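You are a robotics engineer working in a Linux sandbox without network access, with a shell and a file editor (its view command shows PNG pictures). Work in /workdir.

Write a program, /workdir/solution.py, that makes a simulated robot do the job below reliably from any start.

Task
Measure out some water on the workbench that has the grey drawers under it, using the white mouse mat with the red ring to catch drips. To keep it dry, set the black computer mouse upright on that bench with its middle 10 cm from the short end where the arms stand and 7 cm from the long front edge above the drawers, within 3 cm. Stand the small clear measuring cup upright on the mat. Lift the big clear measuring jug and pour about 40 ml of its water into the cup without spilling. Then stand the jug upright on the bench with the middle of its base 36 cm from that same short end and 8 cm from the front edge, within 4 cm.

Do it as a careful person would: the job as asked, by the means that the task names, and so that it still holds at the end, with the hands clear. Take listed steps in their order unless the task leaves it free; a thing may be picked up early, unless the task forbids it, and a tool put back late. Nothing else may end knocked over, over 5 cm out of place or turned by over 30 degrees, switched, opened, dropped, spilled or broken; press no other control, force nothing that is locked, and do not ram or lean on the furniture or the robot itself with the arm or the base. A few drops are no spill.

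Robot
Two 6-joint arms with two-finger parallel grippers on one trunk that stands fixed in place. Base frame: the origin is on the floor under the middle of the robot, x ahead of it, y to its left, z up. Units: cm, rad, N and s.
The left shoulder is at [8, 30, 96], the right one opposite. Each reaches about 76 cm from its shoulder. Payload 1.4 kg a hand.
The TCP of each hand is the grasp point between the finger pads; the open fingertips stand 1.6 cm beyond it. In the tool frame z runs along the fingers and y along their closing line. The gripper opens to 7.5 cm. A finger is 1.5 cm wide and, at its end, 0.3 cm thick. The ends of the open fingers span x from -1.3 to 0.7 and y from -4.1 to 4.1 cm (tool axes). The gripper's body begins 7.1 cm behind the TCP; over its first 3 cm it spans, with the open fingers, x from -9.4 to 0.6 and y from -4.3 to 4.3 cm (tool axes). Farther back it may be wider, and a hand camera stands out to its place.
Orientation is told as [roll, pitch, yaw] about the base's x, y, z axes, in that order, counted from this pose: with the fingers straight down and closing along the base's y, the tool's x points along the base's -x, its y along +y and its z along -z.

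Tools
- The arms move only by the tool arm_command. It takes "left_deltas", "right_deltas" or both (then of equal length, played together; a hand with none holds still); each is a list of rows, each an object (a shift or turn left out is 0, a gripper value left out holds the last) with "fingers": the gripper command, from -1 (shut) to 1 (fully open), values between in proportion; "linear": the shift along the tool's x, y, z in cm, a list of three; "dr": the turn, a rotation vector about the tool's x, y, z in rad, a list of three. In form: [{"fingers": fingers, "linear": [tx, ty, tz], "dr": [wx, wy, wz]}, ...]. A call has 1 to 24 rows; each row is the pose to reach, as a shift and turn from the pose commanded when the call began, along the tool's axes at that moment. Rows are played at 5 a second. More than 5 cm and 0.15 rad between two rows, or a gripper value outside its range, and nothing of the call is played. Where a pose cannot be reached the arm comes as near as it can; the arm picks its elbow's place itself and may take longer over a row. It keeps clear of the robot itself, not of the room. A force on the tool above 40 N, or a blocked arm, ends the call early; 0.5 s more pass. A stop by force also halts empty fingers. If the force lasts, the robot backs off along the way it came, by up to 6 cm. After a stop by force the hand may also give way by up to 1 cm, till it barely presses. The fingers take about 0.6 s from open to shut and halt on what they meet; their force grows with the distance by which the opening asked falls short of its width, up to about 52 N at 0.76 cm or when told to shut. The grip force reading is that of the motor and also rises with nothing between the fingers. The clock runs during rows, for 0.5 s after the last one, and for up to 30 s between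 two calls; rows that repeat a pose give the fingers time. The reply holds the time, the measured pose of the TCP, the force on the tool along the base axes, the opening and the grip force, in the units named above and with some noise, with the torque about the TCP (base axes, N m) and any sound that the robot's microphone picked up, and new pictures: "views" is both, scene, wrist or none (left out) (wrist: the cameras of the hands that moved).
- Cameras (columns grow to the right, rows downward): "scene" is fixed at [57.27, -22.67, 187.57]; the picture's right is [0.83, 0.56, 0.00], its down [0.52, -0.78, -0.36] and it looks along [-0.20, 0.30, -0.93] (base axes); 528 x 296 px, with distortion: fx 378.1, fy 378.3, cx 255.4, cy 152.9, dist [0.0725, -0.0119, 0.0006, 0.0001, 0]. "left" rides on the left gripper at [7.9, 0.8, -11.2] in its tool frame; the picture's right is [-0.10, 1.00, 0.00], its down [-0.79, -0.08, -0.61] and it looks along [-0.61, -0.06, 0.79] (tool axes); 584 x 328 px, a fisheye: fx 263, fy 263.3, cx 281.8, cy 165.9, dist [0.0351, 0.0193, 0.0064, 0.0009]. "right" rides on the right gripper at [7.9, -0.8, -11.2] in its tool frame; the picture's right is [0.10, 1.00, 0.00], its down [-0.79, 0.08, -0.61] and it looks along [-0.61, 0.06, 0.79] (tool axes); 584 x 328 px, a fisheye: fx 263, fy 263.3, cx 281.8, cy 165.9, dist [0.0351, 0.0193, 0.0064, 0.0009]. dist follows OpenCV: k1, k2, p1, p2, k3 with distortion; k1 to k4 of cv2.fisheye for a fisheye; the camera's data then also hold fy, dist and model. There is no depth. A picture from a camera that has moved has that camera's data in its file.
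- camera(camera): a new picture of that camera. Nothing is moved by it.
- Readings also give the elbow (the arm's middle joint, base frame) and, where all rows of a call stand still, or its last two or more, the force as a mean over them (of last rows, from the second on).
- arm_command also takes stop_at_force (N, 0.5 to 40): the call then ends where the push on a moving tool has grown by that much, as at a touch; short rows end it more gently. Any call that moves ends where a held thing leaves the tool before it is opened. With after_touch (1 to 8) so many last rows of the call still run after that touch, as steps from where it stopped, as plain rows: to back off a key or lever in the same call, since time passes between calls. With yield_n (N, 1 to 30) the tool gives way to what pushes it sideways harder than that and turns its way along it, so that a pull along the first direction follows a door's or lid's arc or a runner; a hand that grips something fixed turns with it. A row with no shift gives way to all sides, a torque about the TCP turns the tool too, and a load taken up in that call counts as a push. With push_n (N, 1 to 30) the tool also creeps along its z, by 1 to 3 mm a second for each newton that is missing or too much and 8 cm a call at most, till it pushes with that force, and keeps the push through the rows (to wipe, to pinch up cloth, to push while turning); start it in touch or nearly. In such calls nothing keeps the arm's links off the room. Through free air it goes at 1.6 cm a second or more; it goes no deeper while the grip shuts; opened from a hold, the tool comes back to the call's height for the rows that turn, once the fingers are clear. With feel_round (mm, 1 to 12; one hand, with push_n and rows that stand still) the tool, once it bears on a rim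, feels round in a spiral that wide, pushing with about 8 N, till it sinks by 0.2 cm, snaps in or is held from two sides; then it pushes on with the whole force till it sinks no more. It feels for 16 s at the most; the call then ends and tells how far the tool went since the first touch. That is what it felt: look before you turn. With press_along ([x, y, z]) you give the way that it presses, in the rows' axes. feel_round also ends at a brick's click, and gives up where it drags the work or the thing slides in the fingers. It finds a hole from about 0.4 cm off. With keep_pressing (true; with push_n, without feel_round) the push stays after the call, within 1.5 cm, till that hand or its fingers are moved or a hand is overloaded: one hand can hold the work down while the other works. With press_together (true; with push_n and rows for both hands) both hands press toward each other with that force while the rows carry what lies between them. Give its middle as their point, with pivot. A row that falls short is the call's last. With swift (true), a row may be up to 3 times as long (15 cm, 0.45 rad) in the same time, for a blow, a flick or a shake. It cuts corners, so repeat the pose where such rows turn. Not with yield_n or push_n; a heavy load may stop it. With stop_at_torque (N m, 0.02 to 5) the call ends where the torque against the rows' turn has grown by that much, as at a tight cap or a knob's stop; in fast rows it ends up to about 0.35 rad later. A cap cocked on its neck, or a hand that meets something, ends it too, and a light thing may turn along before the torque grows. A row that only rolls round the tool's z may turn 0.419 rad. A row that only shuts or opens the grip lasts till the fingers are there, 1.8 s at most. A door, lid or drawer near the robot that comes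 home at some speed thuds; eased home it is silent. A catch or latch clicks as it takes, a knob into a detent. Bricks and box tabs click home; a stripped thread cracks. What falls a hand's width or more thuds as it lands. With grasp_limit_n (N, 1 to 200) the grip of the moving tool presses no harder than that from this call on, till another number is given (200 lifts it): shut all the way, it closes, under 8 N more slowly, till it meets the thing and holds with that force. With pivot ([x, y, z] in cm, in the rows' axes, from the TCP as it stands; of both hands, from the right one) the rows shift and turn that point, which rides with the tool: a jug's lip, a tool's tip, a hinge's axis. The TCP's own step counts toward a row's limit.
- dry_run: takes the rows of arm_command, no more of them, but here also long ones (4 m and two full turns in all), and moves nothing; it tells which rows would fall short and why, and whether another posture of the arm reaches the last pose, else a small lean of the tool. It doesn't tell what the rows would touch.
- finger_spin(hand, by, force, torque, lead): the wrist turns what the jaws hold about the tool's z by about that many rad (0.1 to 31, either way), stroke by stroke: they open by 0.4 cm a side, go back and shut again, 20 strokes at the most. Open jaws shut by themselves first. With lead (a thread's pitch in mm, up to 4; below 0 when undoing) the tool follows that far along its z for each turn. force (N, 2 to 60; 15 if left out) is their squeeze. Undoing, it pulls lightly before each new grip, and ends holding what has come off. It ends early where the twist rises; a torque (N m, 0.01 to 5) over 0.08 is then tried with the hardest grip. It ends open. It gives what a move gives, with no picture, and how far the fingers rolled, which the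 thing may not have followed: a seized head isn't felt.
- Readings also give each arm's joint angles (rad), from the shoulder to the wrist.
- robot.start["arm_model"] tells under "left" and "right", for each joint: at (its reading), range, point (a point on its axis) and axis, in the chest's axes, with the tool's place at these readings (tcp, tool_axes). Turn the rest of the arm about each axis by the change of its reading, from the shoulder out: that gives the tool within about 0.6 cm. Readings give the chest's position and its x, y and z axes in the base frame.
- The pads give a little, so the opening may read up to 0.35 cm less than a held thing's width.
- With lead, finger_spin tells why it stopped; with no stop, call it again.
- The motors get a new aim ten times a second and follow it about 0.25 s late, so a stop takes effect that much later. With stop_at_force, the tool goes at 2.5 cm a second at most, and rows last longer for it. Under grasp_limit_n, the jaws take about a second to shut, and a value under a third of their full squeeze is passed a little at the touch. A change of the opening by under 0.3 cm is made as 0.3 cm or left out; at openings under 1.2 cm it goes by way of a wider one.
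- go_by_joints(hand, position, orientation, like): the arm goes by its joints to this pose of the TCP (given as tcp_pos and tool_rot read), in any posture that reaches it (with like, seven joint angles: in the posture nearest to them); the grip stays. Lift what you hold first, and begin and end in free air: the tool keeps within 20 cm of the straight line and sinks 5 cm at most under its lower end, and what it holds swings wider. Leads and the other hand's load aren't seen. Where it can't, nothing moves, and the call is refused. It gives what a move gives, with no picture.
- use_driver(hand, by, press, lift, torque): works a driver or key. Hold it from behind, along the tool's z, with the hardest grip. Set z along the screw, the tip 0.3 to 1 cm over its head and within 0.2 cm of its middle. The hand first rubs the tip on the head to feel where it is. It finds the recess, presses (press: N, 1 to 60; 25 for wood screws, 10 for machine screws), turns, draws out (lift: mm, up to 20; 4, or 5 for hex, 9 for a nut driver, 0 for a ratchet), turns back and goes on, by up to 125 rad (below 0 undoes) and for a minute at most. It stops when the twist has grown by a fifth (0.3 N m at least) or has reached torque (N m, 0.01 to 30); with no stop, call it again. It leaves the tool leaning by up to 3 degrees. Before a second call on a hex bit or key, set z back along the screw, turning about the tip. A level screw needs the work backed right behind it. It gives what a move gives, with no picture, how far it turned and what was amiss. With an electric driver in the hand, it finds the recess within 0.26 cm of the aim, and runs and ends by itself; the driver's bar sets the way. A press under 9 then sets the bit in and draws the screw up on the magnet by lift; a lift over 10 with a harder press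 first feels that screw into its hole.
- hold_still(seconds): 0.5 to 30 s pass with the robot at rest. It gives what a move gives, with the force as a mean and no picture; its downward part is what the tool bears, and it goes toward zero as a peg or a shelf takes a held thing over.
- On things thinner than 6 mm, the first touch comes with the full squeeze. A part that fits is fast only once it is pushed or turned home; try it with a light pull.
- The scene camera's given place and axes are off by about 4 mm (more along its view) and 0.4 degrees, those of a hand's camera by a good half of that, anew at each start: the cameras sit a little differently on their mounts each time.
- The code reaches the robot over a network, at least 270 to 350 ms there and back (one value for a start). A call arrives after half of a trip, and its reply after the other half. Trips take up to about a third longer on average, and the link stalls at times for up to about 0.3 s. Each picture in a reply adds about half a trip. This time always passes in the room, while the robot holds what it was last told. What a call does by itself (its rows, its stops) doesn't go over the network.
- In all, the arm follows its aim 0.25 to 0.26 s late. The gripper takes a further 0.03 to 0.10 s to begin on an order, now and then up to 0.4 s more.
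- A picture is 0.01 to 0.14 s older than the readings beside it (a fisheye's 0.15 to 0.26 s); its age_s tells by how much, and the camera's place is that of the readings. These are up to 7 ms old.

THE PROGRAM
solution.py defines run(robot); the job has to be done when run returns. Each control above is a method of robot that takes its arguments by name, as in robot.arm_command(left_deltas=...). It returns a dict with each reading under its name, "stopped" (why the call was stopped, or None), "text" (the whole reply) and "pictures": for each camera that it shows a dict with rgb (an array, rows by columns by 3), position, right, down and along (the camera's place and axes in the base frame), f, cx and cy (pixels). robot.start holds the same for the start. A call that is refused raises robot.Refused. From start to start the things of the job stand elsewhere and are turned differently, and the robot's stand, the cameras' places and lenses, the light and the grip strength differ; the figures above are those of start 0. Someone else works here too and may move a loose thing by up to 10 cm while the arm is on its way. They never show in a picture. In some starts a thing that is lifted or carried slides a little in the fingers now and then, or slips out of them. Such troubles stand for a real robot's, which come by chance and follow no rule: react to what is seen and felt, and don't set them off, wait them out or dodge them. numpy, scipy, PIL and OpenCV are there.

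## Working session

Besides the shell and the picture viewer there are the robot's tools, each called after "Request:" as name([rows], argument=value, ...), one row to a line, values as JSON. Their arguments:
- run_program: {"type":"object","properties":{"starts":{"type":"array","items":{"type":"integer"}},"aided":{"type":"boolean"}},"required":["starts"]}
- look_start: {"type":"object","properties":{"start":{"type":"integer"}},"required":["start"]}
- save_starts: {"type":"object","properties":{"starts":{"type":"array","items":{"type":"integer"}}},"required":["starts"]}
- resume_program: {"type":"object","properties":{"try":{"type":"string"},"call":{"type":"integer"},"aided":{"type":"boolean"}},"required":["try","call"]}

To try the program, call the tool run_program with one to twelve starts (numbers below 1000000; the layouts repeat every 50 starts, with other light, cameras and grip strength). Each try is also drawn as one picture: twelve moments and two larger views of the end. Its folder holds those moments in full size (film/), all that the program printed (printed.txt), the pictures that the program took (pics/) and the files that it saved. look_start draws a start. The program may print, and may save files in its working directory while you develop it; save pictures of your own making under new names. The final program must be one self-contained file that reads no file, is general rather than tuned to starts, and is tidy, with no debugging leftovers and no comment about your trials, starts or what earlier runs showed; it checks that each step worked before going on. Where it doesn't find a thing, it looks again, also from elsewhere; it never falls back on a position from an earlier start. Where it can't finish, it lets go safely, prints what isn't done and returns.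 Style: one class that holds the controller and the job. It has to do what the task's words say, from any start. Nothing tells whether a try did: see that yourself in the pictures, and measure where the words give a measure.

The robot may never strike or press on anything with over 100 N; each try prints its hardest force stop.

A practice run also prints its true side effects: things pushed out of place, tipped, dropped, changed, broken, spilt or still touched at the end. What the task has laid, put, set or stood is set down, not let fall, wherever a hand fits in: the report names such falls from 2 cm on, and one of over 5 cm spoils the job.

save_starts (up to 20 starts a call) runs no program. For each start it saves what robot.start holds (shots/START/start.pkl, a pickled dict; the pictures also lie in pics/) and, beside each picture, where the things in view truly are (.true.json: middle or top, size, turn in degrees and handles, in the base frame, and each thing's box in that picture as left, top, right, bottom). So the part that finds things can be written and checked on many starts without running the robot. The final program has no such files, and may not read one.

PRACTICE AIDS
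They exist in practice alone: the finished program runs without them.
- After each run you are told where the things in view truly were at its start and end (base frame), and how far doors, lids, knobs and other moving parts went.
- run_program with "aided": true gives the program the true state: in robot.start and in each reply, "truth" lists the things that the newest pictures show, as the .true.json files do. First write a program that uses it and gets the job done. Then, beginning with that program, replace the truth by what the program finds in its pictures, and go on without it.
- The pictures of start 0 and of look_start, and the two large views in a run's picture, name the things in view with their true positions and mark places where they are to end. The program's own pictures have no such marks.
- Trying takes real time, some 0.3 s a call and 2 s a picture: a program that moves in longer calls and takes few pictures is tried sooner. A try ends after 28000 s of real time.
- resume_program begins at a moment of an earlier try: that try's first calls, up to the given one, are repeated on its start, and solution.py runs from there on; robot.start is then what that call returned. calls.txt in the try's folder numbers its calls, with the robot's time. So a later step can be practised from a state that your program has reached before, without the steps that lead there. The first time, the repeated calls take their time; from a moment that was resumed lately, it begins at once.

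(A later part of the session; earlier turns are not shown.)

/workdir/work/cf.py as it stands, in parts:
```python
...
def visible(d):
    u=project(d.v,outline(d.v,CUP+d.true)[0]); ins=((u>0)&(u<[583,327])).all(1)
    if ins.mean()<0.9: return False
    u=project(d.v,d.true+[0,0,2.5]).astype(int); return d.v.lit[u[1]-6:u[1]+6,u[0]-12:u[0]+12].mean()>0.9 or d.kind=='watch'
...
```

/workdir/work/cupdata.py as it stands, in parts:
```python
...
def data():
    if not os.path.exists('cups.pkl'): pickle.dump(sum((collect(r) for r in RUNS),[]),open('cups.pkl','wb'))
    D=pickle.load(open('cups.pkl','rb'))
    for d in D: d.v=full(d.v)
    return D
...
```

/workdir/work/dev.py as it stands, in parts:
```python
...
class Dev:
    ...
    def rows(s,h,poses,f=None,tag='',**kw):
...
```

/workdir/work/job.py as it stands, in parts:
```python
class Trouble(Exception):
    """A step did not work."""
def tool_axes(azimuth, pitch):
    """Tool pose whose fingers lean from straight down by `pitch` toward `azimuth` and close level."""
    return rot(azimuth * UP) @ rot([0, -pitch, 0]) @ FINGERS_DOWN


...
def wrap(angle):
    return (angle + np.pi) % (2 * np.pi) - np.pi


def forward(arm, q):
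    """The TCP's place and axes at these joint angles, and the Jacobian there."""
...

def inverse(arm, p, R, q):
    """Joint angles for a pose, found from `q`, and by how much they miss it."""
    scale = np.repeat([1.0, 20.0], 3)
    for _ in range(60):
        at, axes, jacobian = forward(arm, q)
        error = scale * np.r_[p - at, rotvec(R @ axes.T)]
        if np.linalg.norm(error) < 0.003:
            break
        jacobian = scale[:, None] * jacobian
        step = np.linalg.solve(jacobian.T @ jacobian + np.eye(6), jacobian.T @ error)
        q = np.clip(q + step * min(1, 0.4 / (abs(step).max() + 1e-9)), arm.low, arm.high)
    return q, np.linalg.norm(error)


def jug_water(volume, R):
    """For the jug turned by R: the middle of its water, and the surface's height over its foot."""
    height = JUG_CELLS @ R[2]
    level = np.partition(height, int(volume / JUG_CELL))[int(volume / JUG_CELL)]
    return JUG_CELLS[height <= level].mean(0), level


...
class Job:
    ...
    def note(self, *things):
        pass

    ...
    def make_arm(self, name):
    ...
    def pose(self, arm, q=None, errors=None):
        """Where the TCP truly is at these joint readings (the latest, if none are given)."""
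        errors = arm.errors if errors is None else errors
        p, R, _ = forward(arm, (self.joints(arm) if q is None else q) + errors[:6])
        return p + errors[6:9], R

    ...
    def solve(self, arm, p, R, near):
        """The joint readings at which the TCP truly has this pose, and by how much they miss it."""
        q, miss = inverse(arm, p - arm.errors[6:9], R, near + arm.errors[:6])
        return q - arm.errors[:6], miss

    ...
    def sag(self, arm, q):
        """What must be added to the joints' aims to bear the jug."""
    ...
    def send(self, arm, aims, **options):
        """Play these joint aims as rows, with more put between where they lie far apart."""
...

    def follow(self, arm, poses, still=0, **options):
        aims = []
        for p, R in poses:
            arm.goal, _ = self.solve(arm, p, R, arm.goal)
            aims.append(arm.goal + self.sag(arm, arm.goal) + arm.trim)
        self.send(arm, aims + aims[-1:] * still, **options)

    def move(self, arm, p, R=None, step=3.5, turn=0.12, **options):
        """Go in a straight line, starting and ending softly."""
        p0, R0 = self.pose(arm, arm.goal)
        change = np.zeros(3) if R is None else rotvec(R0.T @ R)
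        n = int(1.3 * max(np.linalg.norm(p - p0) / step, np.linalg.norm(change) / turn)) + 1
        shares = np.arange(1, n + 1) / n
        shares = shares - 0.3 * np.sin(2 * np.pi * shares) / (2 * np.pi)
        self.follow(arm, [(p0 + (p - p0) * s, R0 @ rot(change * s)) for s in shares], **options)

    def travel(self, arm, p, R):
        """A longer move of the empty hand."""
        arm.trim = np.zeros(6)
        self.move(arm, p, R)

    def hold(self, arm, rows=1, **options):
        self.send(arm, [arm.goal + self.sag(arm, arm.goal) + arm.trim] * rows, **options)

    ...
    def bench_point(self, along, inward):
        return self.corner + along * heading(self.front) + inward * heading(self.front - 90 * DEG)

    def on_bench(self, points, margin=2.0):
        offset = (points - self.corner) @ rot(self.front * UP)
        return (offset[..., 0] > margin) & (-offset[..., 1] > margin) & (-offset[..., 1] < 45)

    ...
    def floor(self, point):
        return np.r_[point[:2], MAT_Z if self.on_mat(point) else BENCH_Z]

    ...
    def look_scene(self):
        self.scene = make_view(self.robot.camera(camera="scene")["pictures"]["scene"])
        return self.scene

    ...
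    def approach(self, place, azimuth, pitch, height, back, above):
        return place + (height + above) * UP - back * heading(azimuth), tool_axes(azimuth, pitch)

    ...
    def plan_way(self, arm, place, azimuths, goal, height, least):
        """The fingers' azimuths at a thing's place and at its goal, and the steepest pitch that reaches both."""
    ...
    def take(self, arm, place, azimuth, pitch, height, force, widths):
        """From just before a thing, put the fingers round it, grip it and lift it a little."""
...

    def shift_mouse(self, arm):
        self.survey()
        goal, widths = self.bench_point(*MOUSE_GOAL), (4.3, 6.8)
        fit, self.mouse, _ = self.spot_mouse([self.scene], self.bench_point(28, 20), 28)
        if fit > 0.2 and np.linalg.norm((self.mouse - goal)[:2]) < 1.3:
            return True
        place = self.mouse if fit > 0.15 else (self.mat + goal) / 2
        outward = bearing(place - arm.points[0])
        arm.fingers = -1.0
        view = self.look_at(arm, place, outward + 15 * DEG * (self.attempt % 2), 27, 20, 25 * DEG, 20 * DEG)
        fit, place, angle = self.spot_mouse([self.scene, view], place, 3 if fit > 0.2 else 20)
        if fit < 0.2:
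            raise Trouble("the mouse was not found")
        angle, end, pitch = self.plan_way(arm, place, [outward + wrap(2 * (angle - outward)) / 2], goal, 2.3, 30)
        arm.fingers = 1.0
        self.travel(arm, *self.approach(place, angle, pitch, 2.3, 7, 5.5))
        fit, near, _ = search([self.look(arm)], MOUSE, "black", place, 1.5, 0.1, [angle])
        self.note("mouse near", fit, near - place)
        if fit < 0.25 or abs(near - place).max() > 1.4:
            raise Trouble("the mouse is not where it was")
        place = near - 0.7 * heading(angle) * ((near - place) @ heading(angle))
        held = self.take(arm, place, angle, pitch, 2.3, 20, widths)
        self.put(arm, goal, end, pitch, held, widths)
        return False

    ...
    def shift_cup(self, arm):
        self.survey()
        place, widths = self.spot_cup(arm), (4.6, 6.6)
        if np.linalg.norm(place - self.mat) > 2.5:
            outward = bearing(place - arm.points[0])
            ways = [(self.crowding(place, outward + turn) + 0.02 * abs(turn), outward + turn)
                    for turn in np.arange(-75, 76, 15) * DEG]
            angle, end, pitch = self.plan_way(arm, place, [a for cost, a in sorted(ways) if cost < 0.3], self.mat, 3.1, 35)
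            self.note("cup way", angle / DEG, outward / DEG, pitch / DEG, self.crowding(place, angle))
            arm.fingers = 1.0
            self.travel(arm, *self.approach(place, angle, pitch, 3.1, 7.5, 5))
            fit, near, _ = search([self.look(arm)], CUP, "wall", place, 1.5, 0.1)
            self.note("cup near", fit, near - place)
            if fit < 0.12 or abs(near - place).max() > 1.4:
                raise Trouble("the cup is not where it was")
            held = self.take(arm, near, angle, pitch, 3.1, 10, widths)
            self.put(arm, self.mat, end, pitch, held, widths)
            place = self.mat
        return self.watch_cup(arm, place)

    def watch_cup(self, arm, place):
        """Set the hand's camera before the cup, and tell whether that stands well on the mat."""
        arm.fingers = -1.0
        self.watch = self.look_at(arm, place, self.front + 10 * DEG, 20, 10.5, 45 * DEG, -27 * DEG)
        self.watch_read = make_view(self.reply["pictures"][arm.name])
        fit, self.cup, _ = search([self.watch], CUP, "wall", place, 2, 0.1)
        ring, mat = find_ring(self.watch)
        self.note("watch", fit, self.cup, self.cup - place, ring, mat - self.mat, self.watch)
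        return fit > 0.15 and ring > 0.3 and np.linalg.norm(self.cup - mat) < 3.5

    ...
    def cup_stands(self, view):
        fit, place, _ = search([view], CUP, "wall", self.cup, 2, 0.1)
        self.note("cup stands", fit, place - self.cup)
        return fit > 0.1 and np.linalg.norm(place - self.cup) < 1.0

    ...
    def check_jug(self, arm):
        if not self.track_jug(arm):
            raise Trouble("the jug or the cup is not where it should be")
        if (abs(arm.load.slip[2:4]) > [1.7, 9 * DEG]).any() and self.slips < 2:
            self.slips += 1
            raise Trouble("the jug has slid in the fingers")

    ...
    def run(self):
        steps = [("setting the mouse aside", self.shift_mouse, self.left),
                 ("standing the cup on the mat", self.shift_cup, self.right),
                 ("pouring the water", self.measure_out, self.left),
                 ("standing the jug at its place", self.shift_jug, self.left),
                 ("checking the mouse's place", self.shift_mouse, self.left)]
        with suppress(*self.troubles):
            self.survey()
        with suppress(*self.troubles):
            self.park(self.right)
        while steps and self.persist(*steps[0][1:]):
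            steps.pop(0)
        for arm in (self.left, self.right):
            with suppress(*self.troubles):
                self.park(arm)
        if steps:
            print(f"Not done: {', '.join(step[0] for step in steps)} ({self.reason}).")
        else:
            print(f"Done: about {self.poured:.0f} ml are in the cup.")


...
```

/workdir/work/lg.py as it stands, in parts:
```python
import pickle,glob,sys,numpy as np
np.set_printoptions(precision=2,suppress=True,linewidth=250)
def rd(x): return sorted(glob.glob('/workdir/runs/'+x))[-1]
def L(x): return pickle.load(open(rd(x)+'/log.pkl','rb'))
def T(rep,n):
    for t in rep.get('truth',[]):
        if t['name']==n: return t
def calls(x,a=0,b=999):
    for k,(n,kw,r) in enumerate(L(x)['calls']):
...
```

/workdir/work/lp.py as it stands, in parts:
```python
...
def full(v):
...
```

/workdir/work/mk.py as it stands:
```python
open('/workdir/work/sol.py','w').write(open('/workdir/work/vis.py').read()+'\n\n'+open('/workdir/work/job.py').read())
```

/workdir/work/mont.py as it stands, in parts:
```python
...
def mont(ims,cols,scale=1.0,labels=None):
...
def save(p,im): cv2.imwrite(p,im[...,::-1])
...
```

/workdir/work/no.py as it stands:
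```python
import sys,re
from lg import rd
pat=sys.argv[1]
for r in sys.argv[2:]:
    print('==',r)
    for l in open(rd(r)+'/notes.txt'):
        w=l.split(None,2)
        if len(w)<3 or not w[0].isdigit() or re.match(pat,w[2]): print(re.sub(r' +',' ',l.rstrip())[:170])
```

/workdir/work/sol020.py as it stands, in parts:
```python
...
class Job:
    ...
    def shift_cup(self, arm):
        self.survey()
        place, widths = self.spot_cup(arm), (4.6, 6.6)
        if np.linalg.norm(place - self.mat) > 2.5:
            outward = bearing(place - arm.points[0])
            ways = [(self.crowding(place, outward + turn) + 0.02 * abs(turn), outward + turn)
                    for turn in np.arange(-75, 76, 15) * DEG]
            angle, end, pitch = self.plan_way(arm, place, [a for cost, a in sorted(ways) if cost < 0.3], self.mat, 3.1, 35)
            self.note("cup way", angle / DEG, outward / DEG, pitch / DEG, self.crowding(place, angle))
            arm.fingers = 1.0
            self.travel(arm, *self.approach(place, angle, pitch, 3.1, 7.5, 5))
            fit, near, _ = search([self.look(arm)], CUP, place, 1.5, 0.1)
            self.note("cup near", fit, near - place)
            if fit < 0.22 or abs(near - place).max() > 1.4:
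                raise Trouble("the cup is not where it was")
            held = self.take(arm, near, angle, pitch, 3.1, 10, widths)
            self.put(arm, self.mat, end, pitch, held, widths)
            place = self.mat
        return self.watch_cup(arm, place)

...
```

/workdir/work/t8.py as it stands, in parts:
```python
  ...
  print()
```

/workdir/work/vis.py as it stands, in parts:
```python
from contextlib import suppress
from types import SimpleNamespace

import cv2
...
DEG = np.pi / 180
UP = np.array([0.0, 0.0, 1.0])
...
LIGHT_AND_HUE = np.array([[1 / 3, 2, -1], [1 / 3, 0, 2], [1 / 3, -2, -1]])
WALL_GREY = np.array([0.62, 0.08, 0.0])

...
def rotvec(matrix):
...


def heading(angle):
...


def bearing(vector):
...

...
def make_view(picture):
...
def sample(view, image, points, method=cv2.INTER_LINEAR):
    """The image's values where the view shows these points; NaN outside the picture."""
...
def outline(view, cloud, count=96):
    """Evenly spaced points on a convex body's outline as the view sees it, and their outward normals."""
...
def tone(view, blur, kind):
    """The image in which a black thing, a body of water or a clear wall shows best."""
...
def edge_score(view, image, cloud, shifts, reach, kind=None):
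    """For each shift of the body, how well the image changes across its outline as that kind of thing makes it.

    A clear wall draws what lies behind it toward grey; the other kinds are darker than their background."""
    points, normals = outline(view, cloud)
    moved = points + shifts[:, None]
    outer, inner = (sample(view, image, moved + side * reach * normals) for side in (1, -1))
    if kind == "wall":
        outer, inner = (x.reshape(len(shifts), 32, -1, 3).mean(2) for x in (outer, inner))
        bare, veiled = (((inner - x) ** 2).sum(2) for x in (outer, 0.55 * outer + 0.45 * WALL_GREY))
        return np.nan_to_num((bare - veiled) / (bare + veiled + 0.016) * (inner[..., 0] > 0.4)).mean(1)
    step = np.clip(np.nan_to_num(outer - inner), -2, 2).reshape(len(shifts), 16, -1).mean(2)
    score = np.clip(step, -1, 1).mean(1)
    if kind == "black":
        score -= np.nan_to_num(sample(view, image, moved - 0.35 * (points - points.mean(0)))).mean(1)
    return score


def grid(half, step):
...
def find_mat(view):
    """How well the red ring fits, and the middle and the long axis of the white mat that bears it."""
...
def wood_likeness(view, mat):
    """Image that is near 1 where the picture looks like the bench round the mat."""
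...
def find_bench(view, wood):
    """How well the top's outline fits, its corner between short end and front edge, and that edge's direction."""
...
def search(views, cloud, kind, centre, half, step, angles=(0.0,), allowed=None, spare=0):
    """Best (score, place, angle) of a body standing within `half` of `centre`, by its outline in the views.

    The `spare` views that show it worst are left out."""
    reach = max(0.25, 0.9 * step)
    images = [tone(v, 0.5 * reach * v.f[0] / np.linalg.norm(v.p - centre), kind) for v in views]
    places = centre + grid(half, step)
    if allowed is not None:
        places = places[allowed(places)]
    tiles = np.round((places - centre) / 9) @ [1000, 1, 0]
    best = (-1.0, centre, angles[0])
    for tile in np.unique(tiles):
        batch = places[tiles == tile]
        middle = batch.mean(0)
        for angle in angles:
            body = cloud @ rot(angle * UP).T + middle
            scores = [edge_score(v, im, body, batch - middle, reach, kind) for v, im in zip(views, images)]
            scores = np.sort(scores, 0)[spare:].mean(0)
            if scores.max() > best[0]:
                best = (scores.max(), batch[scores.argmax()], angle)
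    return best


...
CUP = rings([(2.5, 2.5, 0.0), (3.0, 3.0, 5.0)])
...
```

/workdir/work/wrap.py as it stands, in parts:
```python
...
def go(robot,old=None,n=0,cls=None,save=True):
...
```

```bash
cd /workdir/work; cat > cf3.py <<'E'
from lg import *; import sol; from sol import *; from lp import full; from mont import *
C=[]
for run in ['019_start46','019_start31','020_start27','020_start46','020_start17','020_start8','020_start39','020_start15']:
  g=L(run); j=Job.__new__(Job)
  sc=make_view(g['start']['pictures']['scene']);fit,j.mat,j.mat_angle=find_mat(sc); wood=wood_likeness(sc,j.mat); fit,j.corner,j.front=find_bench(sc,wood);j.mouse=j.bench_point(*MOUSE_GOAL)
  for n in [n for n in g['notes'] if n[1]=='cup'][:3 if '27' in run else 1]:
    vs=[full(v) for v in n[-1]][:3]; free=lambda x,j=j: j.on_bench(x,1.0)&(np.linalg.norm(x-j.mouse,axis=1)>5)
    p=search(vs,CUP,'wall',j.bench_point(18,22),22,0.5,allowed=free,spare=1)[1]; C.append((run,j,vs,p,free))
def make(a,gs,dark,dv,k,wl):
    def es(view,image,cloud,shifts,reach,kind=None):
        points,normals=outline(view,cloud); moved=points+shifts[:,None]
        outer,inner=(sample(view,image,moved+s*reach*normals).reshape(len(shifts),32,-1,3).mean(2) for s in(1,-1))
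        W=np.array([wl,1,1]); bare=(((inner-outer)*W)**2).sum(2); out=[]
        for g in gs:
            veiled=(((inner-a*outer-(1-a)*np.array([g,0.08,0]))*W)**2).sum(2)
            out.append(np.nan_to_num(np.where(inner[...,0]<dark,dv,(bare-veiled)/(bare+veiled+k))).mean(1))
        return np.max(out,0)
    return es
def ev(*a):
    sol.edge_score=make(*a); R=[]
    for run,j,vs,p,free in C:
        f=search(vs,CUP,'wall',p,0.9,0.15,spare=1)[0]
        q=search(vs,CUP,'wall',j.bench_point(18,22),22,0.5,allowed=lambda x: free(x)&(np.linalg.norm(x-p,axis=1)>4),spare=1)
        R.append((f,search(vs,CUP,'wall',j.floor(q[1]),0.9,0.15,spare=1)[0],search(vs,CUP,'wall',p,0.5,0.5,spare=1)[0]-q[0]))
    R=np.array(R); print(a,'real',R[:,0].min().round(2),np.median(R[:,0]).round(2),'ph',np.median(R[:,1]).round(2),R[:,1].max().round(2),'coarse margin',R[:,2].min().round(2),np.median(R[:,2]).round(2))
if __name__=='__main__':
  for a in [(.55,[.62],.4,0,.016,1),(.55,[.62],.4,-.5,.016,1),(.55,[.62],.3,-.5,.016,1),(.55,[.62],.3,-1,.016,1),(.55,[.55,.7,.85],.35,-.7,.016,1),(.55,[.62],.35,-.7,.016,.6),(.65,[.6],.35,-.7,.01,1),(.65,[.5,.7],.35,-.7,.01,1),(.55,[.7],.35,-.7,.016,1),(.55,[.55],.35,-.7,.016,1)]: ev(*a)
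  save('a.png',mont([v.rgb for v in C[-3][2][:2]],2,1.2))
E
rm -f a.png; python cf3.py
```

```text
(0.55, [0.62], 0.4, 0, 0.016, 1) real 0.23 0.4 ph 0.2 0.24 coarse margin 0.04 0.15
(0.55, [0.62], 0.4, -0.5, 0.016, 1) real 0.23 0.4 ph 0.1 0.17 coarse margin 0.12 0.23
(0.55, [0.62], 0.3, -0.5, 0.016, 1) real 0.23 0.4 ph 0.11 0.18 coarse margin 0.11 0.23
(0.55, [0.62], 0.3, -1, 0.016, 1) real 0.23 0.4 ph 0.07 0.18 coarse margin 0.19 0.26
(0.55, [0.55, 0.7, 0.85], 0.35, -0.7, 0.016, 1) real 0.31 0.44 ph 0.18 0.28 coarse margin 0.12 0.21
(0.55, [0.62], 0.35, -0.7, 0.016, 0.6) real 0.23 0.42 ph 0.16 0.24 coarse margin 0.16 0.22
(0.65, [0.6], 0.35, -0.7, 0.01, 1) real 0.25 0.42 ph 0.05 0.15 coarse margin 0.18 0.28
(0.65, [0.5, 0.7], 0.35, -0.7, 0.01, 1) real 0.31 0.45 ph 0.11 0.14 coarse margin 0.17 0.26
(0.55, [0.7], 0.35, -0.7, 0.016, 1) real 0.26 0.44 ph 0.12 0.22 coarse margin 0.19 0.25
(0.55, [0.55], 0.35, -0.7, 0.016, 1) real 0.2 0.35 ph 0.05 0.11 coarse margin 0.11 0.25
```

View /workdir/work/a.png

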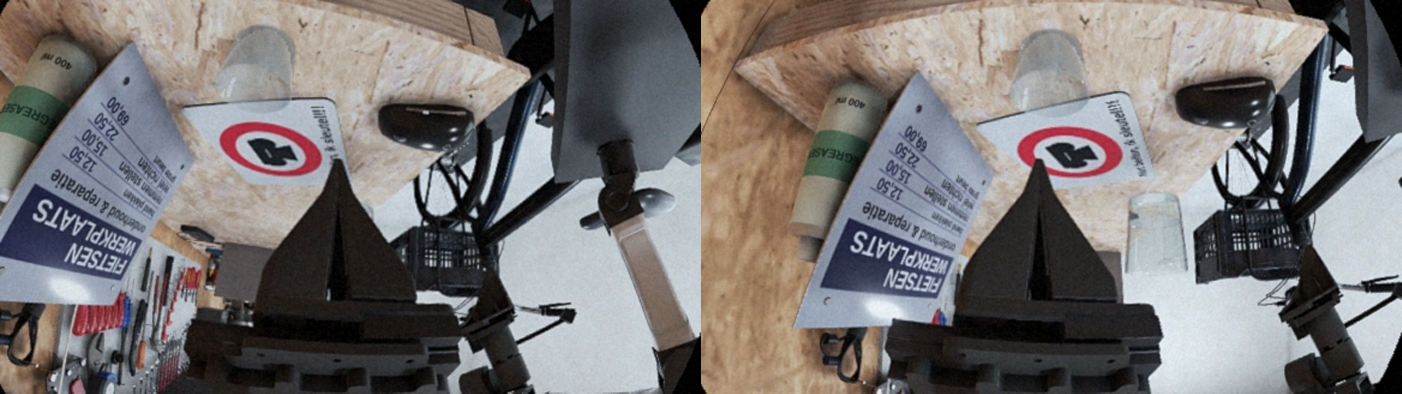

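```bash
cd /workdir/work; python - <<'E'
s=open('vis.py').read()
old=s[s.index("        bare, veiled = "):s.index("    step = np.clip(np.nan_to_num(outer - inner)")]
new='''        bare = ((inner - outer) ** 2).sum(2)
        veiled = ((inner - 0.65 * outer - 0.35 * WALL_GREYS[:, None, None]) ** 2).sum(3)
        return np.nan_to_num(np.where(inner[..., 0] < 0.3, -0.7, (bare - veiled) / (bare + veiled + 0.01))).mean(2).max(0)
'''
s=s.replace(old,new)
s=s.replace("WALL_GREY = np.array([0.62, 0.08, 0.0])","WALL_GREYS = np.array([[light, warmth, 0.0] for light in (0.5, 0.7) for warmth in (-0.06, 0.1)])")
open('vis.py','w').write(s)
s=open('job.py').read()
s=s.replace("def shift_mouse(self, arm):","def shift_mouse(self, arm, within=1.3):").replace("np.linalg.norm((self.mouse - goal)[:2]) < 1.3:","np.linalg.norm((self.mouse - goal)[:2]) < within:")
s=s.replace('''("checking the mouse's place", self.shift_mouse, self.left)]''','''("checking the mouse's place", partial(self.shift_mouse, within=2.0), self.left)]''')
s=s.replace("> [1.7, 9 * DEG]","> [2.0, 9 * DEG]")
open('job.py','w').write(s)
s=open('vis.py').read().replace("from contextlib import suppress\n","from contextlib import suppress\nfrom functools import partial\n"); open('vis.py','w').write(s)
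E
python mk.py; python t8.py 019_start46 020_start27 020_start8 020_start15 | cut -c1-150; cat > t9.py <<'E'
from cf import *
for kind in ('cup near','watch'):
    R=[]
    for d in data():
        if d.kind==kind and visible(d):
            f,p,_=search([d.v],CUP,'wall',d.true,1.5,0.1); g=max(search([d.v],CUP,'wall',d.true+4*heading(a),1.5,0.1)[0] for a in np.arange(6)); R.append((f,g,np.linalg.norm(p-d.true)))
    print(kind);print(np.array(R).T)
E
python t9.py
```

```text
019_start46
 0.47 0.50 [ 44.13 -17.8 ] [0.51 0.51 0.17] | second 0.25 0.18 [ 56.93 -20.85]
 0.32 0.21 [ 44.18 -17.65] [0.18 0.24 0.18] | second 0.24 0.13 [51.03 -3.75]
 0.46 0.48 [ 44.03 -17.8 ] [0.49 0.51 0.18] | second 0.26 0.17 [ 56.93 -20.85]
 0.31 0.21 [ 44.18 -17.65] [0.19 0.23 0.17] | second 0.24 0.16 [68.48 -7.95]
 0.49 0.52 [ 44.03 -17.8 ] [0.52 0.51 0.2 ] | second 0.26 0.17 [ 56.93 -20.85]
 0.31 0.18 [ 44.18 -17.65] [0.19 0.18 0.2 ] | second 0.24 0.16 [68.48 -7.95]

020_start27
 0.57 0.50 [ 46.89 -16.72] [0.47 0.48 0.53] | second 0.22 0.11 [44.94 -1.62]
 0.44 0.39 [ 50.04 -16.02] [0.14 0.38 0.44] | second 0.28 0.05 [48.74  6.38]
 0.52 0.48 [ 49.89 -16.02] [0.49 0.48 0.44] | second 0.23 0.19 [53.64 -0.87]
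 0.45 0.39 [ 49.89 -16.02] [0.14 0.36 0.45] | second 0.28 0.05 [48.74  6.38]
 0.53 0.48 [ 49.89 -16.02] [0.49 0.48 0.45] | second 0.22 0.11 [45.24 -1.02]
 0.45 0.40 [ 50.04 -16.02] [0.14 0.38 0.44] | second 0.28 0.04 [48.74  6.38]

020_start8
 0.51 0.40 [ 41.85 -13.27] [0.4  0.41 0.43] | second 0.24 0.15 [52.4  -0.47]
  watch 0.48 [-0.3 -0.4  0. ] 0.49/0.6 0.48/0.5 0.48/0.5 0.44/0.5 0.46/0.5 
020_start15
 0.48 0.51 [ 41.7  -16.33] [0.5  0.52 0.38] | second 0.18 0.16 [52.1  -1.28]
  watch 0.55 [-0.4 -0.4  0. ] 0.56/0.1 0.57/0.5 0.56/0.5 0.56/0.5 0.55/0.1 0.56/0.6 0.56/0.6 0.55/0.4 0.55/0.4 0.56/0.6 0.56/0.6 0.42/0.3 0.52/0.2 
cup near
[[ 0.48  0.56  0.49  0.5   0.58  0.45  0.47  0.54  0.51  0.48  0.42  0.4   0.53  0.54  0.38]
 [ 0.15  0.07  0.14  0.12  0.11 -0.03 -0.01  0.22  0.18  0.14  0.08  0.1   0.13  0.03  0.1 ]
 [ 0.41  0.2   0.71  0.    0.2   0.4   0.3   0.1   0.22  0.41  0.32  0.4   0.22  0.1   0.81]]
watch
[[0.56 0.58 0.54 0.51 0.51 0.45 0.55 0.55 0.49 0.4  0.48]
 [0.21 0.18 0.19 0.19 0.18 0.17 0.23 0.21 0.16 0.2  0.14]
 [0.2  0.22 0.36 0.2  0.41 0.36 0.2  0.32 0.36 0.45 0.14]]
```

```bash
cd /workdir/work; cat > t9.py <<'E'
from cf import *
def fine(v,kind,c,reach,half=0.9):
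    im=tone(v,0.5*reach*v.f[0]/np.linalg.norm(v.p-c),kind); sh=grid(half,0.06); s=edge_score(v,im,CUP+c,sh,reach,kind); return s.max(),c+sh[s.argmax()]
for kind in ('cup near','watch','over'):
    D=[d for d in data() if d.kind==kind and visible(d)]
    for k,reach in(('water',.25),('water',.15),('wall',.25),('wall',.16),('wall',.11)):
        R=[]
        for d in D:
            f,p=fine(d.v,k,d.true,reach); R.append((f,*((p-d.true)@rot(bearing(d.true-d.v.p)*UP))[:2]))
        R=np.array(R); print(kind,k,reach,'fit',np.percentile(R[:,0],[0,50]),'mean',R[:,1:].mean(0),'sd',R[:,1:].std(0),'max',abs(R[:,1:]).max(0))
E
python t9.py
```

```text
cup near water 0.25 fit [0.14 0.53] mean [0.03 0.14] sd [0.2  0.16] max [0.46 0.36]
cup near water 0.15 fit [0.09 0.44] mean [-0.    0.11] sd [0.32 0.15] max [0.93 0.3 ]
cup near wall 0.25 fit [0.38 0.5 ] mean [-0.08  0.08] sd [0.27 0.17] max [0.75 0.42]
cup near wall 0.16 fit [0.33 0.46] mean [0.   0.08] sd [0.14 0.21] max [0.29 0.6 ]
cup near wall 0.11 fit [0.25 0.39] mean [0.06 0.07] sd [0.15 0.2 ] max [0.41 0.54]
watch water 0.25 fit [0.57 0.73] mean [0.23 0.12] sd [0.1  0.06] max [0.45 0.26]
watch water 0.15 fit [0.51 0.68] mean [0.21 0.09] sd [0.1  0.06] max [0.37 0.18]
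watch wall 0.25 fit [0.4  0.51] mean [-0.15  0.13] sd [0.22 0.11] max [0.4 0.3]
watch wall 0.16 fit [0.41 0.52] mean [0.1  0.12] sd [0.11 0.06] max [0.24 0.2 ]
watch wall 0.11 fit [0.36 0.48] mean [0.13 0.09] sd [0.07 0.06] max [0.25 0.15]
over water 0.25 fit [0.33 0.51] mean [-0.13  0.05] sd [0.16 0.14] max [0.36 0.29]
over water 0.15 fit [0.33 0.48] mean [-0.11  0.06] sd [0.15 0.13] max [0.42 0.35]
over wall 0.25 fit [0.19 0.46] mean [-0.11 -0.01] sd [0.18 0.13] max [0.34 0.45]
over wall 0.16 fit [0.14 0.39] mean [-0.1   0.01] sd [0.1 0.1] max [0.29 0.27]
over wall 0.11 fit [0.08 0.29] mean [-0.06  0.01] sd [0.09 0.11] max [0.28 0.33]
```

```bash
cd /workdir/work; python - <<'E'
s=open('vis.py').read()
s=s.replace('reach = max(0.25, 0.9 * step)','reach = max(0.16 if kind == "wall" else 0.25, 0.9 * step)')
open('vis.py','w').write(s)
s=open('job.py').read()
s=s.replace('if fit < 0.12 or abs(near - place).max() > 1.4:','if fit < 0.22 or abs(near - place).max() > 1.4:').replace('return fit > 0.15 and ring > 0.3','return fit > 0.27 and ring > 0.3').replace('return fit > 0.1 and np.linalg.norm(place - self.cup) < 1.0','return fit > 0.2 and np.linalg.norm(place - self.cup) < 1.0')
open('job.py','w').write(s)
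E
python mk.py; cat > exp.py <<'E'
from sol import *
import sol
class Dump(sol.Job):
    """practice only: empties the cup after the job so that the report gives its true content"""
    def run(self):
        super().run()
        if self.poured<5: return
        arm=self.right; place=self.cup; out=bearing(place-arm.points[0])
        angle,end,pitch=self.plan_way(arm,place,[out],self.mat,3.1,45)
        arm.fingers=1.0
        self.travel(arm,*self.approach(place,angle,pitch,3.1,7.5,5))
        self.take(arm,place,angle,pitch,3.1,15,(4.6,6.6))
        p,R=self.pose(arm,arm.goal)
        p=p+8*UP; R2=tool_axes(angle,80*DEG)
        self.move(arm,p,R,step=1.5)
        q=arm.goal.copy()
        sign=1 if q[5]<0.5*(arm.low[5]+arm.high[5]) else -1
        self.move(arm,p,R2,turn=0.08)
        q=arm.goal.copy(); room=(arm.high[5]-q[5]) if sign>0 else (q[5]-arm.low[5])
        self.note('dump room',room/DEG)
        for a in np.linspace(0.1,min(room-0.02,2.8),24):
            arm.goal=q+np.r_[np.zeros(5),sign*a]; 
        self.send(arm,[q+np.r_[np.zeros(5),sign*a] for a in np.linspace(0.1,min(room-0.02,2.8),24)])
        self.hold(arm,24)
        self.note('dumped',self.look_scene())
E
cat > ../solution.py <<'E'
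import sys
sys.path.insert(0,'/workdir/work')
import wrap,exp
def run(robot): wrap.go(robot,cls=exp.Dump)
E
```

```text
(no output)
```

Request:
run_program(starts=[27,3,10,20], aided=true)

```text
start 27: the program ran to its end; ended at 282 s after 179 calls; force stops 0; side effects: oil cup tipped; spilled 38 ml or g; oil cup is still touched; something was spilt; picture: runs/021_start27/film.png
truly, at the start (base frame, cm): computer mouse middle [49.6, 4.9, 94.2], turned -117.0 degrees; workbench right end top [36.1, 4.9, 92.0], turned -135.0 degrees; measuring cup middle [46.2, -17.5, 94.5], turned 172.0 degrees; mouse pad middle [54.2, 1.8, 92.1], turned -115.0 degrees; measuring jug middle [56.2, 26.2, 99.2], turned 36.0 degrees; workbench middle [113.1, 50.6, 46.0], turned -135.0 degrees; degreaser can middle [60.1, -26.5, 101.4], turned -75.0 degrees; workshop sign middle [63.8, -15.3, 104.4], turned -132.0 degrees; vice handle middle [-4.0, -50.6, 96.1], turned to 3960.0 degrees (shut 0.0, open 6300.0)
truly, at the end (base frame, cm): computer mouse middle [33.1, 1.9, 93.9], turned -117.0 degrees; workbench right end top [36.1, 4.9, 92.0], turned -135.0 degrees; measuring cup middle [53.8, 6.0, 110.2], turned -173.0 degrees; mouse pad middle [54.3, 1.8, 92.1], turned -115.0 degrees; measuring jug middle [53.0, 21.0, 99.4], turned 45.0 degrees; workbench middle [113.1, 50.6, 46.0], turned -135.0 degrees; workshop sign middle [63.8, -15.3, 104.4], turned -132.0 degrees; degreaser can middle [60.1, -26.5, 101.4], turned -75.0 degrees; tied diagnostic lead hank middle [83.0, -19.5, 118.7], turned -84.0 degrees; brake bleed syringe middle [90.0, -13.5, 100.8], turned -135.0 degrees; flat screwdriver middle [92.9, -8.6, 113.4], turned -45.0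 degrees; charger lead middle [95.7, 8.8, 100.9]; gear shifter middle [37.9, 70.4, 116.2], turned to 0.0 degrees (shut 0.0, open 60.0); rear brake lever middle [39.5, 71.0, 112.8], turned to -0.0 degrees (shut 0.0, open 13.0); laptop charger plug middle [79.2, -17.7, 137.9], turned -135.0 degrees; flat screwdriver middle [95.3, -6.2, 114.5], turned -45.0 degrees
truly, parts that move: vice handle turns from 0 (shut) to 6300 (open) degrees: 3960 at the start, 3960 to 3960 on the way, 3960 at the end; gear shifter turns from 0 (shut) to 60 (open) degrees: 0 at the start, 0 to 0 on the way, 0 at the end; rear brake lever turns from 0 (shut) to 13 (open) degrees: -0 at the start, -0 to -0 on the way, -0 at the end; top chest drawer slides from 0 (shut) to 380 (open) mm: 0 at the start, 0 to 0 on the way, 0 at the end; second chest drawer slides from 0 (shut) to 380 (open) mm: 0 at the start, 0 to 0 on the way, 0 at the end; third chest drawer slides from 0 (shut) to 380 (open) mm: 0 at the start, 0 to 0 on the way, 0 at the end
Done: about 38 ml are in the cup.

start 3: the program ran to its end; ended at 278 s after 183 calls; force stops 0; side effects: oil cup tipped; spilled 41 ml or g; oil cup is still touched; something was spilt; picture: runs/021_start3/film.png
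truly, at the start (base frame, cm): computer mouse middle [49.6, 4.9, 94.2], turned -117.0 degrees; workbench right end top [36.1, 4.9, 92.0], turned -135.0 degrees; measuring cup middle [42.8, -17.0, 94.5], turned -178.0 degrees; mouse pad middle [54.2, 1.8, 92.1], turned -115.0 degrees; measuring jug middle [55.0, 24.8, 99.2], turned 53.0 degrees; workbench middle [113.1, 50.6, 46.0], turned -135.0 degrees; degreaser can middle [60.1, -26.5, 101.4], turned -75.0 degrees; workshop sign middle [63.8, -15.3, 104.4], turned -132.0 degrees; vice handle middle [-4.0, -50.6, 96.1], turned to 3960.0 degrees (shut 0.0, open 6300.0)
truly, at the end (base frame, cm): computer mouse middle [33.4, 1.9, 93.9], turned -117.0 degrees; workbench right end top [36.1, 4.9, 92.0], turned -135.0 degrees; measuring cup middle [53.4, 5.9, 110.5], turned -180.0 degrees; mouse pad middle [54.3, 1.8, 92.1], turned -115.0 degrees; measuring jug middle [53.4, 20.7, 99.4], turned 45.0 degrees; workbench middle [113.1, 50.6, 46.0], turned -135.0 degrees; workshop sign middle [63.8, -15.3, 104.4], turned -132.0 degrees; degreaser can middle [60.1, -26.5, 101.4], turned -75.0 degrees; tied diagnostic lead hank middle [83.0, -19.5, 118.7], turned -84.0 degrees; brake bleed syringe middle [90.0, -13.5, 100.8], turned -135.0 degrees; rear brake lever middle [39.5, 71.0, 112.8], turned to -0.0 degrees (shut 0.0, open 13.0); flat screwdriver middle [92.9, -8.6, 113.4], turned -45.0 degrees; charger lead middle [95.7, 8.8, 100.9]; laptop charger plug middle [79.2, -17.7, 137.9], turned -135.0 degrees; flat screwdriver middle [95.3, -6.2, 114.5], turned -45.0 degrees
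truly, parts that move: vice handle turns from 0 (shut) to 6300 (open) degrees: 3960 at the start, 3960 to 3960 on the way, 3960 at the end; rear brake lever turns from 0 (shut) to 13 (open) degrees: -0 at the start, -0 to -0 on the way, -0 at the end; top chest drawer slides from 0 (shut) to 380 (open) mm: 0 at the start, 0 to 0 on the way, 0 at the end; second chest drawer slides from 0 (shut) to 380 (open) mm: 0 at the start, 0 to 0 on the way, 0 at the end; gear shifter turns from 0 (shut) to 60 (open) degrees: 0 at the start, 0 to 0 on the way, 0 at the end; third chest drawer slides from 0 (shut) to 380 (open) mm: 0 at the start, 0 to 0 on the way, 0 at the end
Done: about 41 ml are in the cup.

start 10: the program ran to its end; ended at 294 s after 193 calls; force stops 1, the hardest at 40 N; side effects: oil cup is still touched; picture: runs/021_start10/film.png
truly, at the start (base frame, cm): computer mouse middle [49.6, 4.9, 94.2], turned -117.0 degrees; workbench right end top [36.1, 4.9, 92.0], turned -135.0 degrees; measuring cup middle [40.3, -14.1, 94.5], turned -28.0 degrees; mouse pad middle [54.2, 1.8, 92.1], turned -115.0 degrees; measuring jug middle [56.2, 25.1, 99.2], turned -135.0 degrees; workbench middle [113.1, 50.6, 46.0], turned -135.0 degrees; workshop sign middle [63.8, -15.3, 104.4], turned -132.0 degrees
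truly, at the end (base frame, cm): computer mouse middle [33.3, 1.6, 93.9], turned -121.0 degrees; workbench right end top [36.1, 4.9, 92.0], turned -135.0 degrees; measuring cup middle [50.8, -1.0, 95.0], turned -27.0 degrees; mouse pad middle [54.3, 1.8, 92.1], turned -115.0 degrees; measuring jug middle [51.9, 18.3, 99.5], turned -132.0 degrees; workbench middle [113.1, 50.6, 46.0], turned -135.0 degrees; workshop sign middle [63.8, -15.3, 104.4], turned -132.0 degrees; top chest drawer middle [75.7, 22.4, 73.7], slid to 0.0 (shut 0.0, open 38.0); brake bleed syringe middle [90.0, -13.5, 100.8], turned -135.0 degrees; gear shifter middle [37.9, 70.4, 116.2], turned to 0.0 degrees (shut 0.0, open 60.0); rear brake lever middle [39.5, 71.0, 112.8], turned to -0.0 degrees (shut 0.0, open 13.0); second chest drawer middle [75.7, 22.4, 67.6], slid to 0.0 (shut 0.0, open 38.0)
truly, parts that move: gear shifter turns from 0 (shut) to 60 (open) degrees: 0 at the start, 0 to 0 on the way, 0 at the end; rear brake lever turns from 0 (shut) to 13 (open) degrees: -0 at the start, -0 to -0 on the way, -0 at the end; top chest drawer slides from 0 (shut) to 380 (open) mm: 0 at the start, 0 to 0 on the way, 0 at the end; second chest drawer slides from 0 (shut) to 380 (open) mm: 0 at the start, 0 to 0 on the way, 0 at the end
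Done: about 44 ml are in the cup.
row 6 (right hand): the force on the tool passed its limit at 40 N (the readings are from after the stop); the commanded pose is now the measured one

start 20: the program ran to its end; ended at 291 s after 190 calls; force stops 0; side effects: oil cup tipped; spilled 40 ml or g; oil cup is still touched; something was spilt; picture: runs/021_start20/film.png
truly, at the start (base frame, cm): computer mouse middle [49.6, 4.9, 94.2], turned -117.0 degrees; workbench right end top [36.1, 4.9, 92.0], turned -135.0 degrees; measuring cup middle [37.3, -10.0, 94.5], turned -145.0 degrees; mouse pad middle [54.2, 1.8, 92.1], turned -115.0 degrees; measuring jug middle [56.2, 25.1, 99.2], turned -135.0 degrees; workbench middle [113.1, 50.6, 46.0], turned -135.0 degrees; degreaser can middle [60.1, -26.5, 101.4], turned -75.0 degrees; workshop sign middle [63.8, -15.3, 104.4], turned -132.0 degrees
truly, at the end (base frame, cm): computer mouse middle [33.5, 1.8, 93.9], turned -116.0 degrees; workbench right end top [36.1, 4.9, 92.0], turned -135.0 degrees; measuring cup middle [53.5, 5.6, 110.4], turned 166.0 degrees; mouse pad middle [54.3, 1.8, 92.1], turned -115.0 degrees; measuring jug middle [51.1, 19.2, 99.4], turned -132.0 degrees; workbench middle [113.1, 50.6, 46.0], turned -135.0 degrees; workshop sign middle [63.8, -15.3, 104.4], turned -132.0 degrees; degreaser can middle [60.1, -26.5, 101.4], turned -75.0 degrees; tied diagnostic lead hank middle [83.0, -19.5, 118.7], turned -84.0 degrees; brake bleed syringe middle [90.0, -13.5, 100.8], turned -135.0 degrees; rear brake lever middle [39.5, 71.0, 112.8], turned to -0.0 degrees (shut 0.0, open 13.0); flat screwdriver middle [92.9, -8.6, 113.4], turned -45.0 degrees; charger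 lead middle [95.7, 8.8, 100.9]; laptop charger plug middle [79.2, -17.7, 137.9], turned -135.0 degrees; flat screwdriver middle [95.3, -6.2, 114.5], turned -45.0 degrees
truly, parts that move: rear brake lever turns from 0 (shut) to 13 (open) degrees: -0 at the start, -0 to -0 on the way, -0 at the end; top chest drawer slides from 0 (shut) to 380 (open) mm: 0 at the start, 0 to 0 on the way, 0 at the end; second chest drawer slides from 0 (shut) to 380 (open) mm: 0 at the start, 0 to 0 on the way, 0 at the end; gear shifter turns from 0 (shut) to 60 (open) degrees: 0 at the start, 0 to 0 on the way, 0 at the end
Done: about 39 ml are in the cup.
```

```bash
cd /workdir/work; python lg.py 021_start10 180 195 | cut -c1-170; tail -12 ../runs/021_start10/notes.txt | cut -c1-150; python no.py 'trouble|calm|cup [0-9]|cup near|watch' 021_start27 021_start3 021_start10 021_start20 | grep -v "File\|\^\|self\."
```

```text
181 r 13 t273 [48.27 -3.39 99.72] gap 7.49 0.1 F [-2.2, -2.3, -0.8]  []
182 r 3 t274 [50.75 -1.73 98.34] gap 7.49 0.1 F [-5.7, -3.9, -2.2]  []
183 r 2 t276 [51.25 -1.26 98.31] gap 7.49 0.1 F [-1.1, -0.1, -0.5]  []
184 r 2 t277 [51.15 -1.2  98.26] gap 7.49 0.0 F [-2.5, -2.1, -1.4]  []
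185 r 4 t279 [52.86 -0.01 95.74] gap 7.49 0.1 F [-6.0, -3.6, -2.5]  []
186 r 2 t280 [53.18  0.2  95.96] gap 7.49 0.0 F [-1.4, -1.0, -0.2]  []
187 r 4 t282 [54.87  1.34 94.84] gap 7.49 0.1 F [-5.7, -4.4, -1.4]  []
188 r 2 t283 [54.92  1.28 94.86] gap 7.49 0.0 F [-2.4, -2.2, -0.4]  []
189 r 7 t286 [54.95  1.25 94.86] gap 5.95 13.4 F [-2.8, -2.0, -0.1]  []
190 r 3 t288 [54.7   1.16 95.6 ] gap 5.95 13.9 F [-6.1, -3.9, -2.3]  []
191 r 2 t289 [54.89  1.15 96.28] gap 5.95 13.6 F [-5.4, -4.2, -3.2]  []
192 r 7 t292 [ 54.61   0.98 102.78] gap 5.95 13.8 F [0.1, -0.1, -0.5]  []
193 r 20 t294 [51.95 -0.97 95.59] gap 5.76 13.7 F [-7.6, -5.1, -3.3] stopped in row 6 (right hand): the force on the tool passed its limit at 40 N (the readings are from 
    self.move(arm,p,R2,turn=0.08)
    ~~~~~~~~~^^^^^^^^^^^^^^^^^^^^
  File "/workdir/work/sol.py", line 614, in move
    self.follow(arm, [(p0 + (p - p0) * s, R0 @ rot(change * s)) for s in shares], **options)
    ~~~~~~~~~~~^^^^^^^^^^^^^^^^^^^^^^^^^^^^^^^^^^^^^^^^^^^^^^^^^^^^^^^^^^^^^^^^^^^^^^^^^^^^^
  File "/workdir/work/sol.py", line 605, in follow
    self.send(arm, aims + aims[-1:] * still, **options)
    ~~~~~~~~~^^^^^^^^^^^^^^^^^^^^^^^^^^^^^^^^^^^^^^^^^^
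  File "/workdir/work/sol.py", line 598, in send
    raise Trouble(f"the {arm.name} arm was stopped: {self.reply['stopped']}")
sol.Trouble: the right arm was stopped: stopped in row 6 (right hand): the force on the tool passed its limit at 40 N (the readings are from after the

== 021_start27
34 t57 cup 0.45 [ 46.89 -16.72 92. ] 0.45 0.46 0.29
36 t61 cup near 0.43 [0.2 0. 0. ]
56 t96 watch 0.56 [55.45 2.35 92.3 ] [ 0.3 -0.3 0. ] 0.69 [ 0.85 -0.65 0. ]
137 t199 calm 38.44
== 021_start3
36 t60 cup 0.51 [ 42.68 -17.62 92. ] 0.51 0.53 0.30
38 t64 cup near 0.51 [0.2 0.1 0. ]
56 t95 watch 0.50 [54.1 1.1 92.3] [-0.1 -0.2 0. ] 0.62 [ 1.3 -0.3 0. ]
141 t198 calm 41.00
== 021_start10
38 t66 cup 0.47 [ 39.3 -14.29 92. ] 0.47 0.51 0.20
40 t69 cup near 0.47 [0.1 0. 0. ]
62 t108 watch 0.51 [53.55 1.7 92.3 ] [ 0.2 -0.1 0. ] 0.66 [ 1.15 -0.8 0. ]
151 t220 calm 44.43
Traceback (most recent call last):
sol.Trouble: the right arm was stopped: stopped in row 6 (right hand): the force on the tool passed its limit at 40 N (the readings are from after the stop); the commande

== 021_start20
37 t62 cup 0.46 [37.16 -9.71 92. ] 0.48 0.47 0.24
39 t66 cup near 0.46 [0.5 0.4 0. ]
57 t98 watch 0.50 [54.25 1.85 92.3 ] [-0.1 -0.3 0. ] 0.66 [ 1.15 -0.65 0. ]
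146 t208 calm 39.29
```

```bash
cd /workdir/work; cat > t9.py <<'E'
from lg import *
g=L('021_start10')
for k in (191,192):
    n,kw,r=g['calls'][k]; print(np.array(r['right_joint angles']),np.array(r['right_tool_rot']))
for row in kw['right_deltas'][:20]: print(np.array(row['linear']),np.array(row['dr']))
print(r['text'][:600]); print(g['start']['arm_model']['right']['range'])
E
python t9.py
```

```text
[0.57 0.96 0.   0.33 1.15 1.58 0.02] [ 0.01 -0.71  0.55]
[0.56 0.84 0.   0.78 1.01 1.58 0.01] [ 0.   -0.52  0.55]
[ 3.13 -0.03  1.55] [ 0.    0.11 -0.  ]
[ 6.26 -0.06  3.11] [ 0.    0.21 -0.  ]
[ 9.38 -0.1   4.66] [ 0.    0.32 -0.  ]
[13.83 -0.15  6.05] [ 0.01  0.43 -0.  ]
[18.28 -0.2   7.43] [ 0.01  0.53 -0.01]
[22.74 -0.26  8.82] [ 0.01  0.64 -0.01]
[27.19 -0.31 10.21] [ 0.01  0.75 -0.01]
[31.64 -0.36 11.59] [ 0.01  0.85 -0.01]
[36.09 -0.42 12.98] [ 0.01  0.96 -0.01]
[40.54 -0.47 14.37] [ 0.01  1.06 -0.01]
[44.99 -0.53 15.76] [ 0.02  1.17 -0.01]
[49.44 -0.58 17.14] [ 0.02  1.28 -0.01]
[49.44 -0.57 17.14] [ 0.02  1.28 -0.01]
[49.44 -0.56 17.14] [ 0.02  1.28 -0.01]
[49.44 -0.55 17.14] [ 0.02  1.28 -0.01]
[49.44 -0.55 17.14] [ 0.01  1.28 -0.01]
[49.44 -0.54 17.14] [ 0.01  1.28 -0.  ]
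[49.44 -0.53 17.14] [ 0.01  1.28 -0.  ]
[49.44 -0.52 17.14] [ 0.01  1.28 -0.  ]
[49.44 -0.52 17.14] [ 0.01  1.28 -0.  ]
time: 293.6
left_tcp_pos: [31.45, 30.06, 105.68]
left_tool_rot: [-0.014, -0.41, -0.014]
left_force: [-0.1, -0.4, 0.2]
left_torque: [-0.05, -0.01, -0.01]
left_finger_gap: 2.95
left_grasp_force: 0.0
left_joint angles: [-0.016, -0.232, 0.0, 1.73, 1.234, 1.545, -0.026]
left_elbow: [1.91, 29.89, 121.72]
right_tcp_pos: [51.95, -0.97, 95.59]
right_tool_rot: [0.0, -0.517, 0.55]
right_force: [-7.6, -5.1, -3.3]
right_torque: [0.07, -0.05, -0.05]
right_finger_gap: 5.76
right_grasp_force: 13.7
right_joint angles: [0.564, 0.836, 0.0, 0.777, 1.014, 1.578, 0.012]
right_elbow: [24.2, -18.4, 113.7]
right joint
[[-2.58309, 3.01942], [-1.53589, 2.05949], [0.0, 0.0], [0.03491, 3.05433], [-1.53589, 1.53589], [0.03491, 3.10669], [-2.05949, 2.05949]]
```

```bash
cd /workdir/work; python - <<'E'
s=open('job.py').read()
old=s[s.index("def inverse(arm, p, R, q):"):s.index("def jug_water(")]
new='''def inverse(arm, p, R, q):
    """Joint angles for a pose, or the nearest to it, found from `q`; and by how much they miss it."""
    scale = np.repeat([1.0, 20.0], 3)
    for _ in range(80):
        at, axes, jacobian = forward(arm, q)
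        error = scale * np.r_[p - at, rotvec(R @ axes.T)]
        miss = np.linalg.norm(error)
        if miss < 0.003:
            break
        jacobian = scale[:, None] * jacobian
        pull = jacobian.T @ error
        jacobian[:, np.where(pull < 0, q <= arm.low, q >= arm.high)] = 0
        step = np.linalg.solve(jacobian.T @ jacobian + (1 + 25 * miss) * np.eye(6), jacobian.T @ error)
        q = np.clip(q + step, arm.low, arm.high)
    return q, miss


'''
s=s.replace(old,new)
old=s[s.index("    def follow(self"):s.index("    def move(self")]
new='''    def follow(self, arm, poses, still=0, **options):
        """Go through these true poses of the TCP, and stay at the last for some rows."""
        aims, q = [], arm.goal
        for p, R in poses:
            q, miss = self.solve(arm, p, R, q)
            if miss > 5:
                raise Trouble(f"a pose is out of the {arm.name} arm's reach")
            aims.append(q + self.sag(arm, q) + arm.trim)
        arm.goal = q
        self.send(arm, aims + aims[-1:] * still, **options)

'''
s=s.replace(old,new)
open('job.py','w').write(s)
E
python mk.py; cat > t9.py <<'E'
from lg import *; from sol import *; import sol020,time
g=L('021_start10'); j=Job.__new__(Job); j.robot=SimpleNamespace(start=g['start']); j.reply=g['start']; arm=j.make_arm('right')
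rng=np.random.default_rng(1); res=[]; t=[0,0]
for i in range(400):
    p=np.array([rng.uniform(25,65),rng.uniform(-40,10),rng.uniform(94,112)]); R=tool_axes(rng.uniform(-.3,1.4),rng.uniform(.4,1.5))
    out=[]
    for k,f in enumerate((sol020.inverse,inverse)):
        t0=time.time(); q,m=f(arm,p,R,arm.at); t[k]+=time.time()-t0; out+=[m,q]
    res.append((out[0],out[2],abs(out[1]-out[3]).max()))
res=np.array(res); ok0,ok1=res[:,0]<.01,res[:,1]<.01
print(t,ok0.sum(),ok1.sum(),(ok0&~ok1).sum(),res[ok0&~ok1].T,(res[ok0&ok1,2]>.05).sum(),'infeasible miss old',np.percentile(res[~ok0,0],[50,90,100]),'new',np.percentile(res[~ok1,1],[50,90,100]))
E
python t9.py
```

```text
[0.6565389633178711, 1.0032849311828613] 334 334 0 [] 0 infeasible miss old [ 4.8  10.12 24.95] new [2.7  5.28 8.45]
```

```bash
cd /workdir/work; python - <<'E'
s=open('job.py').read()
s=s.replace('''            if miss > 5:
''','''            if miss > 0.5:
                self.note("miss", miss, p)
            if miss > 5:
''')
open('job.py','w').write(s)
E
python mk.py; cat > ../solution.py <<'E'
import sys
sys.path.insert(0,'/workdir/work')
import wrap
def run(robot): wrap.go(robot)
E
```

```text
(no output)
```

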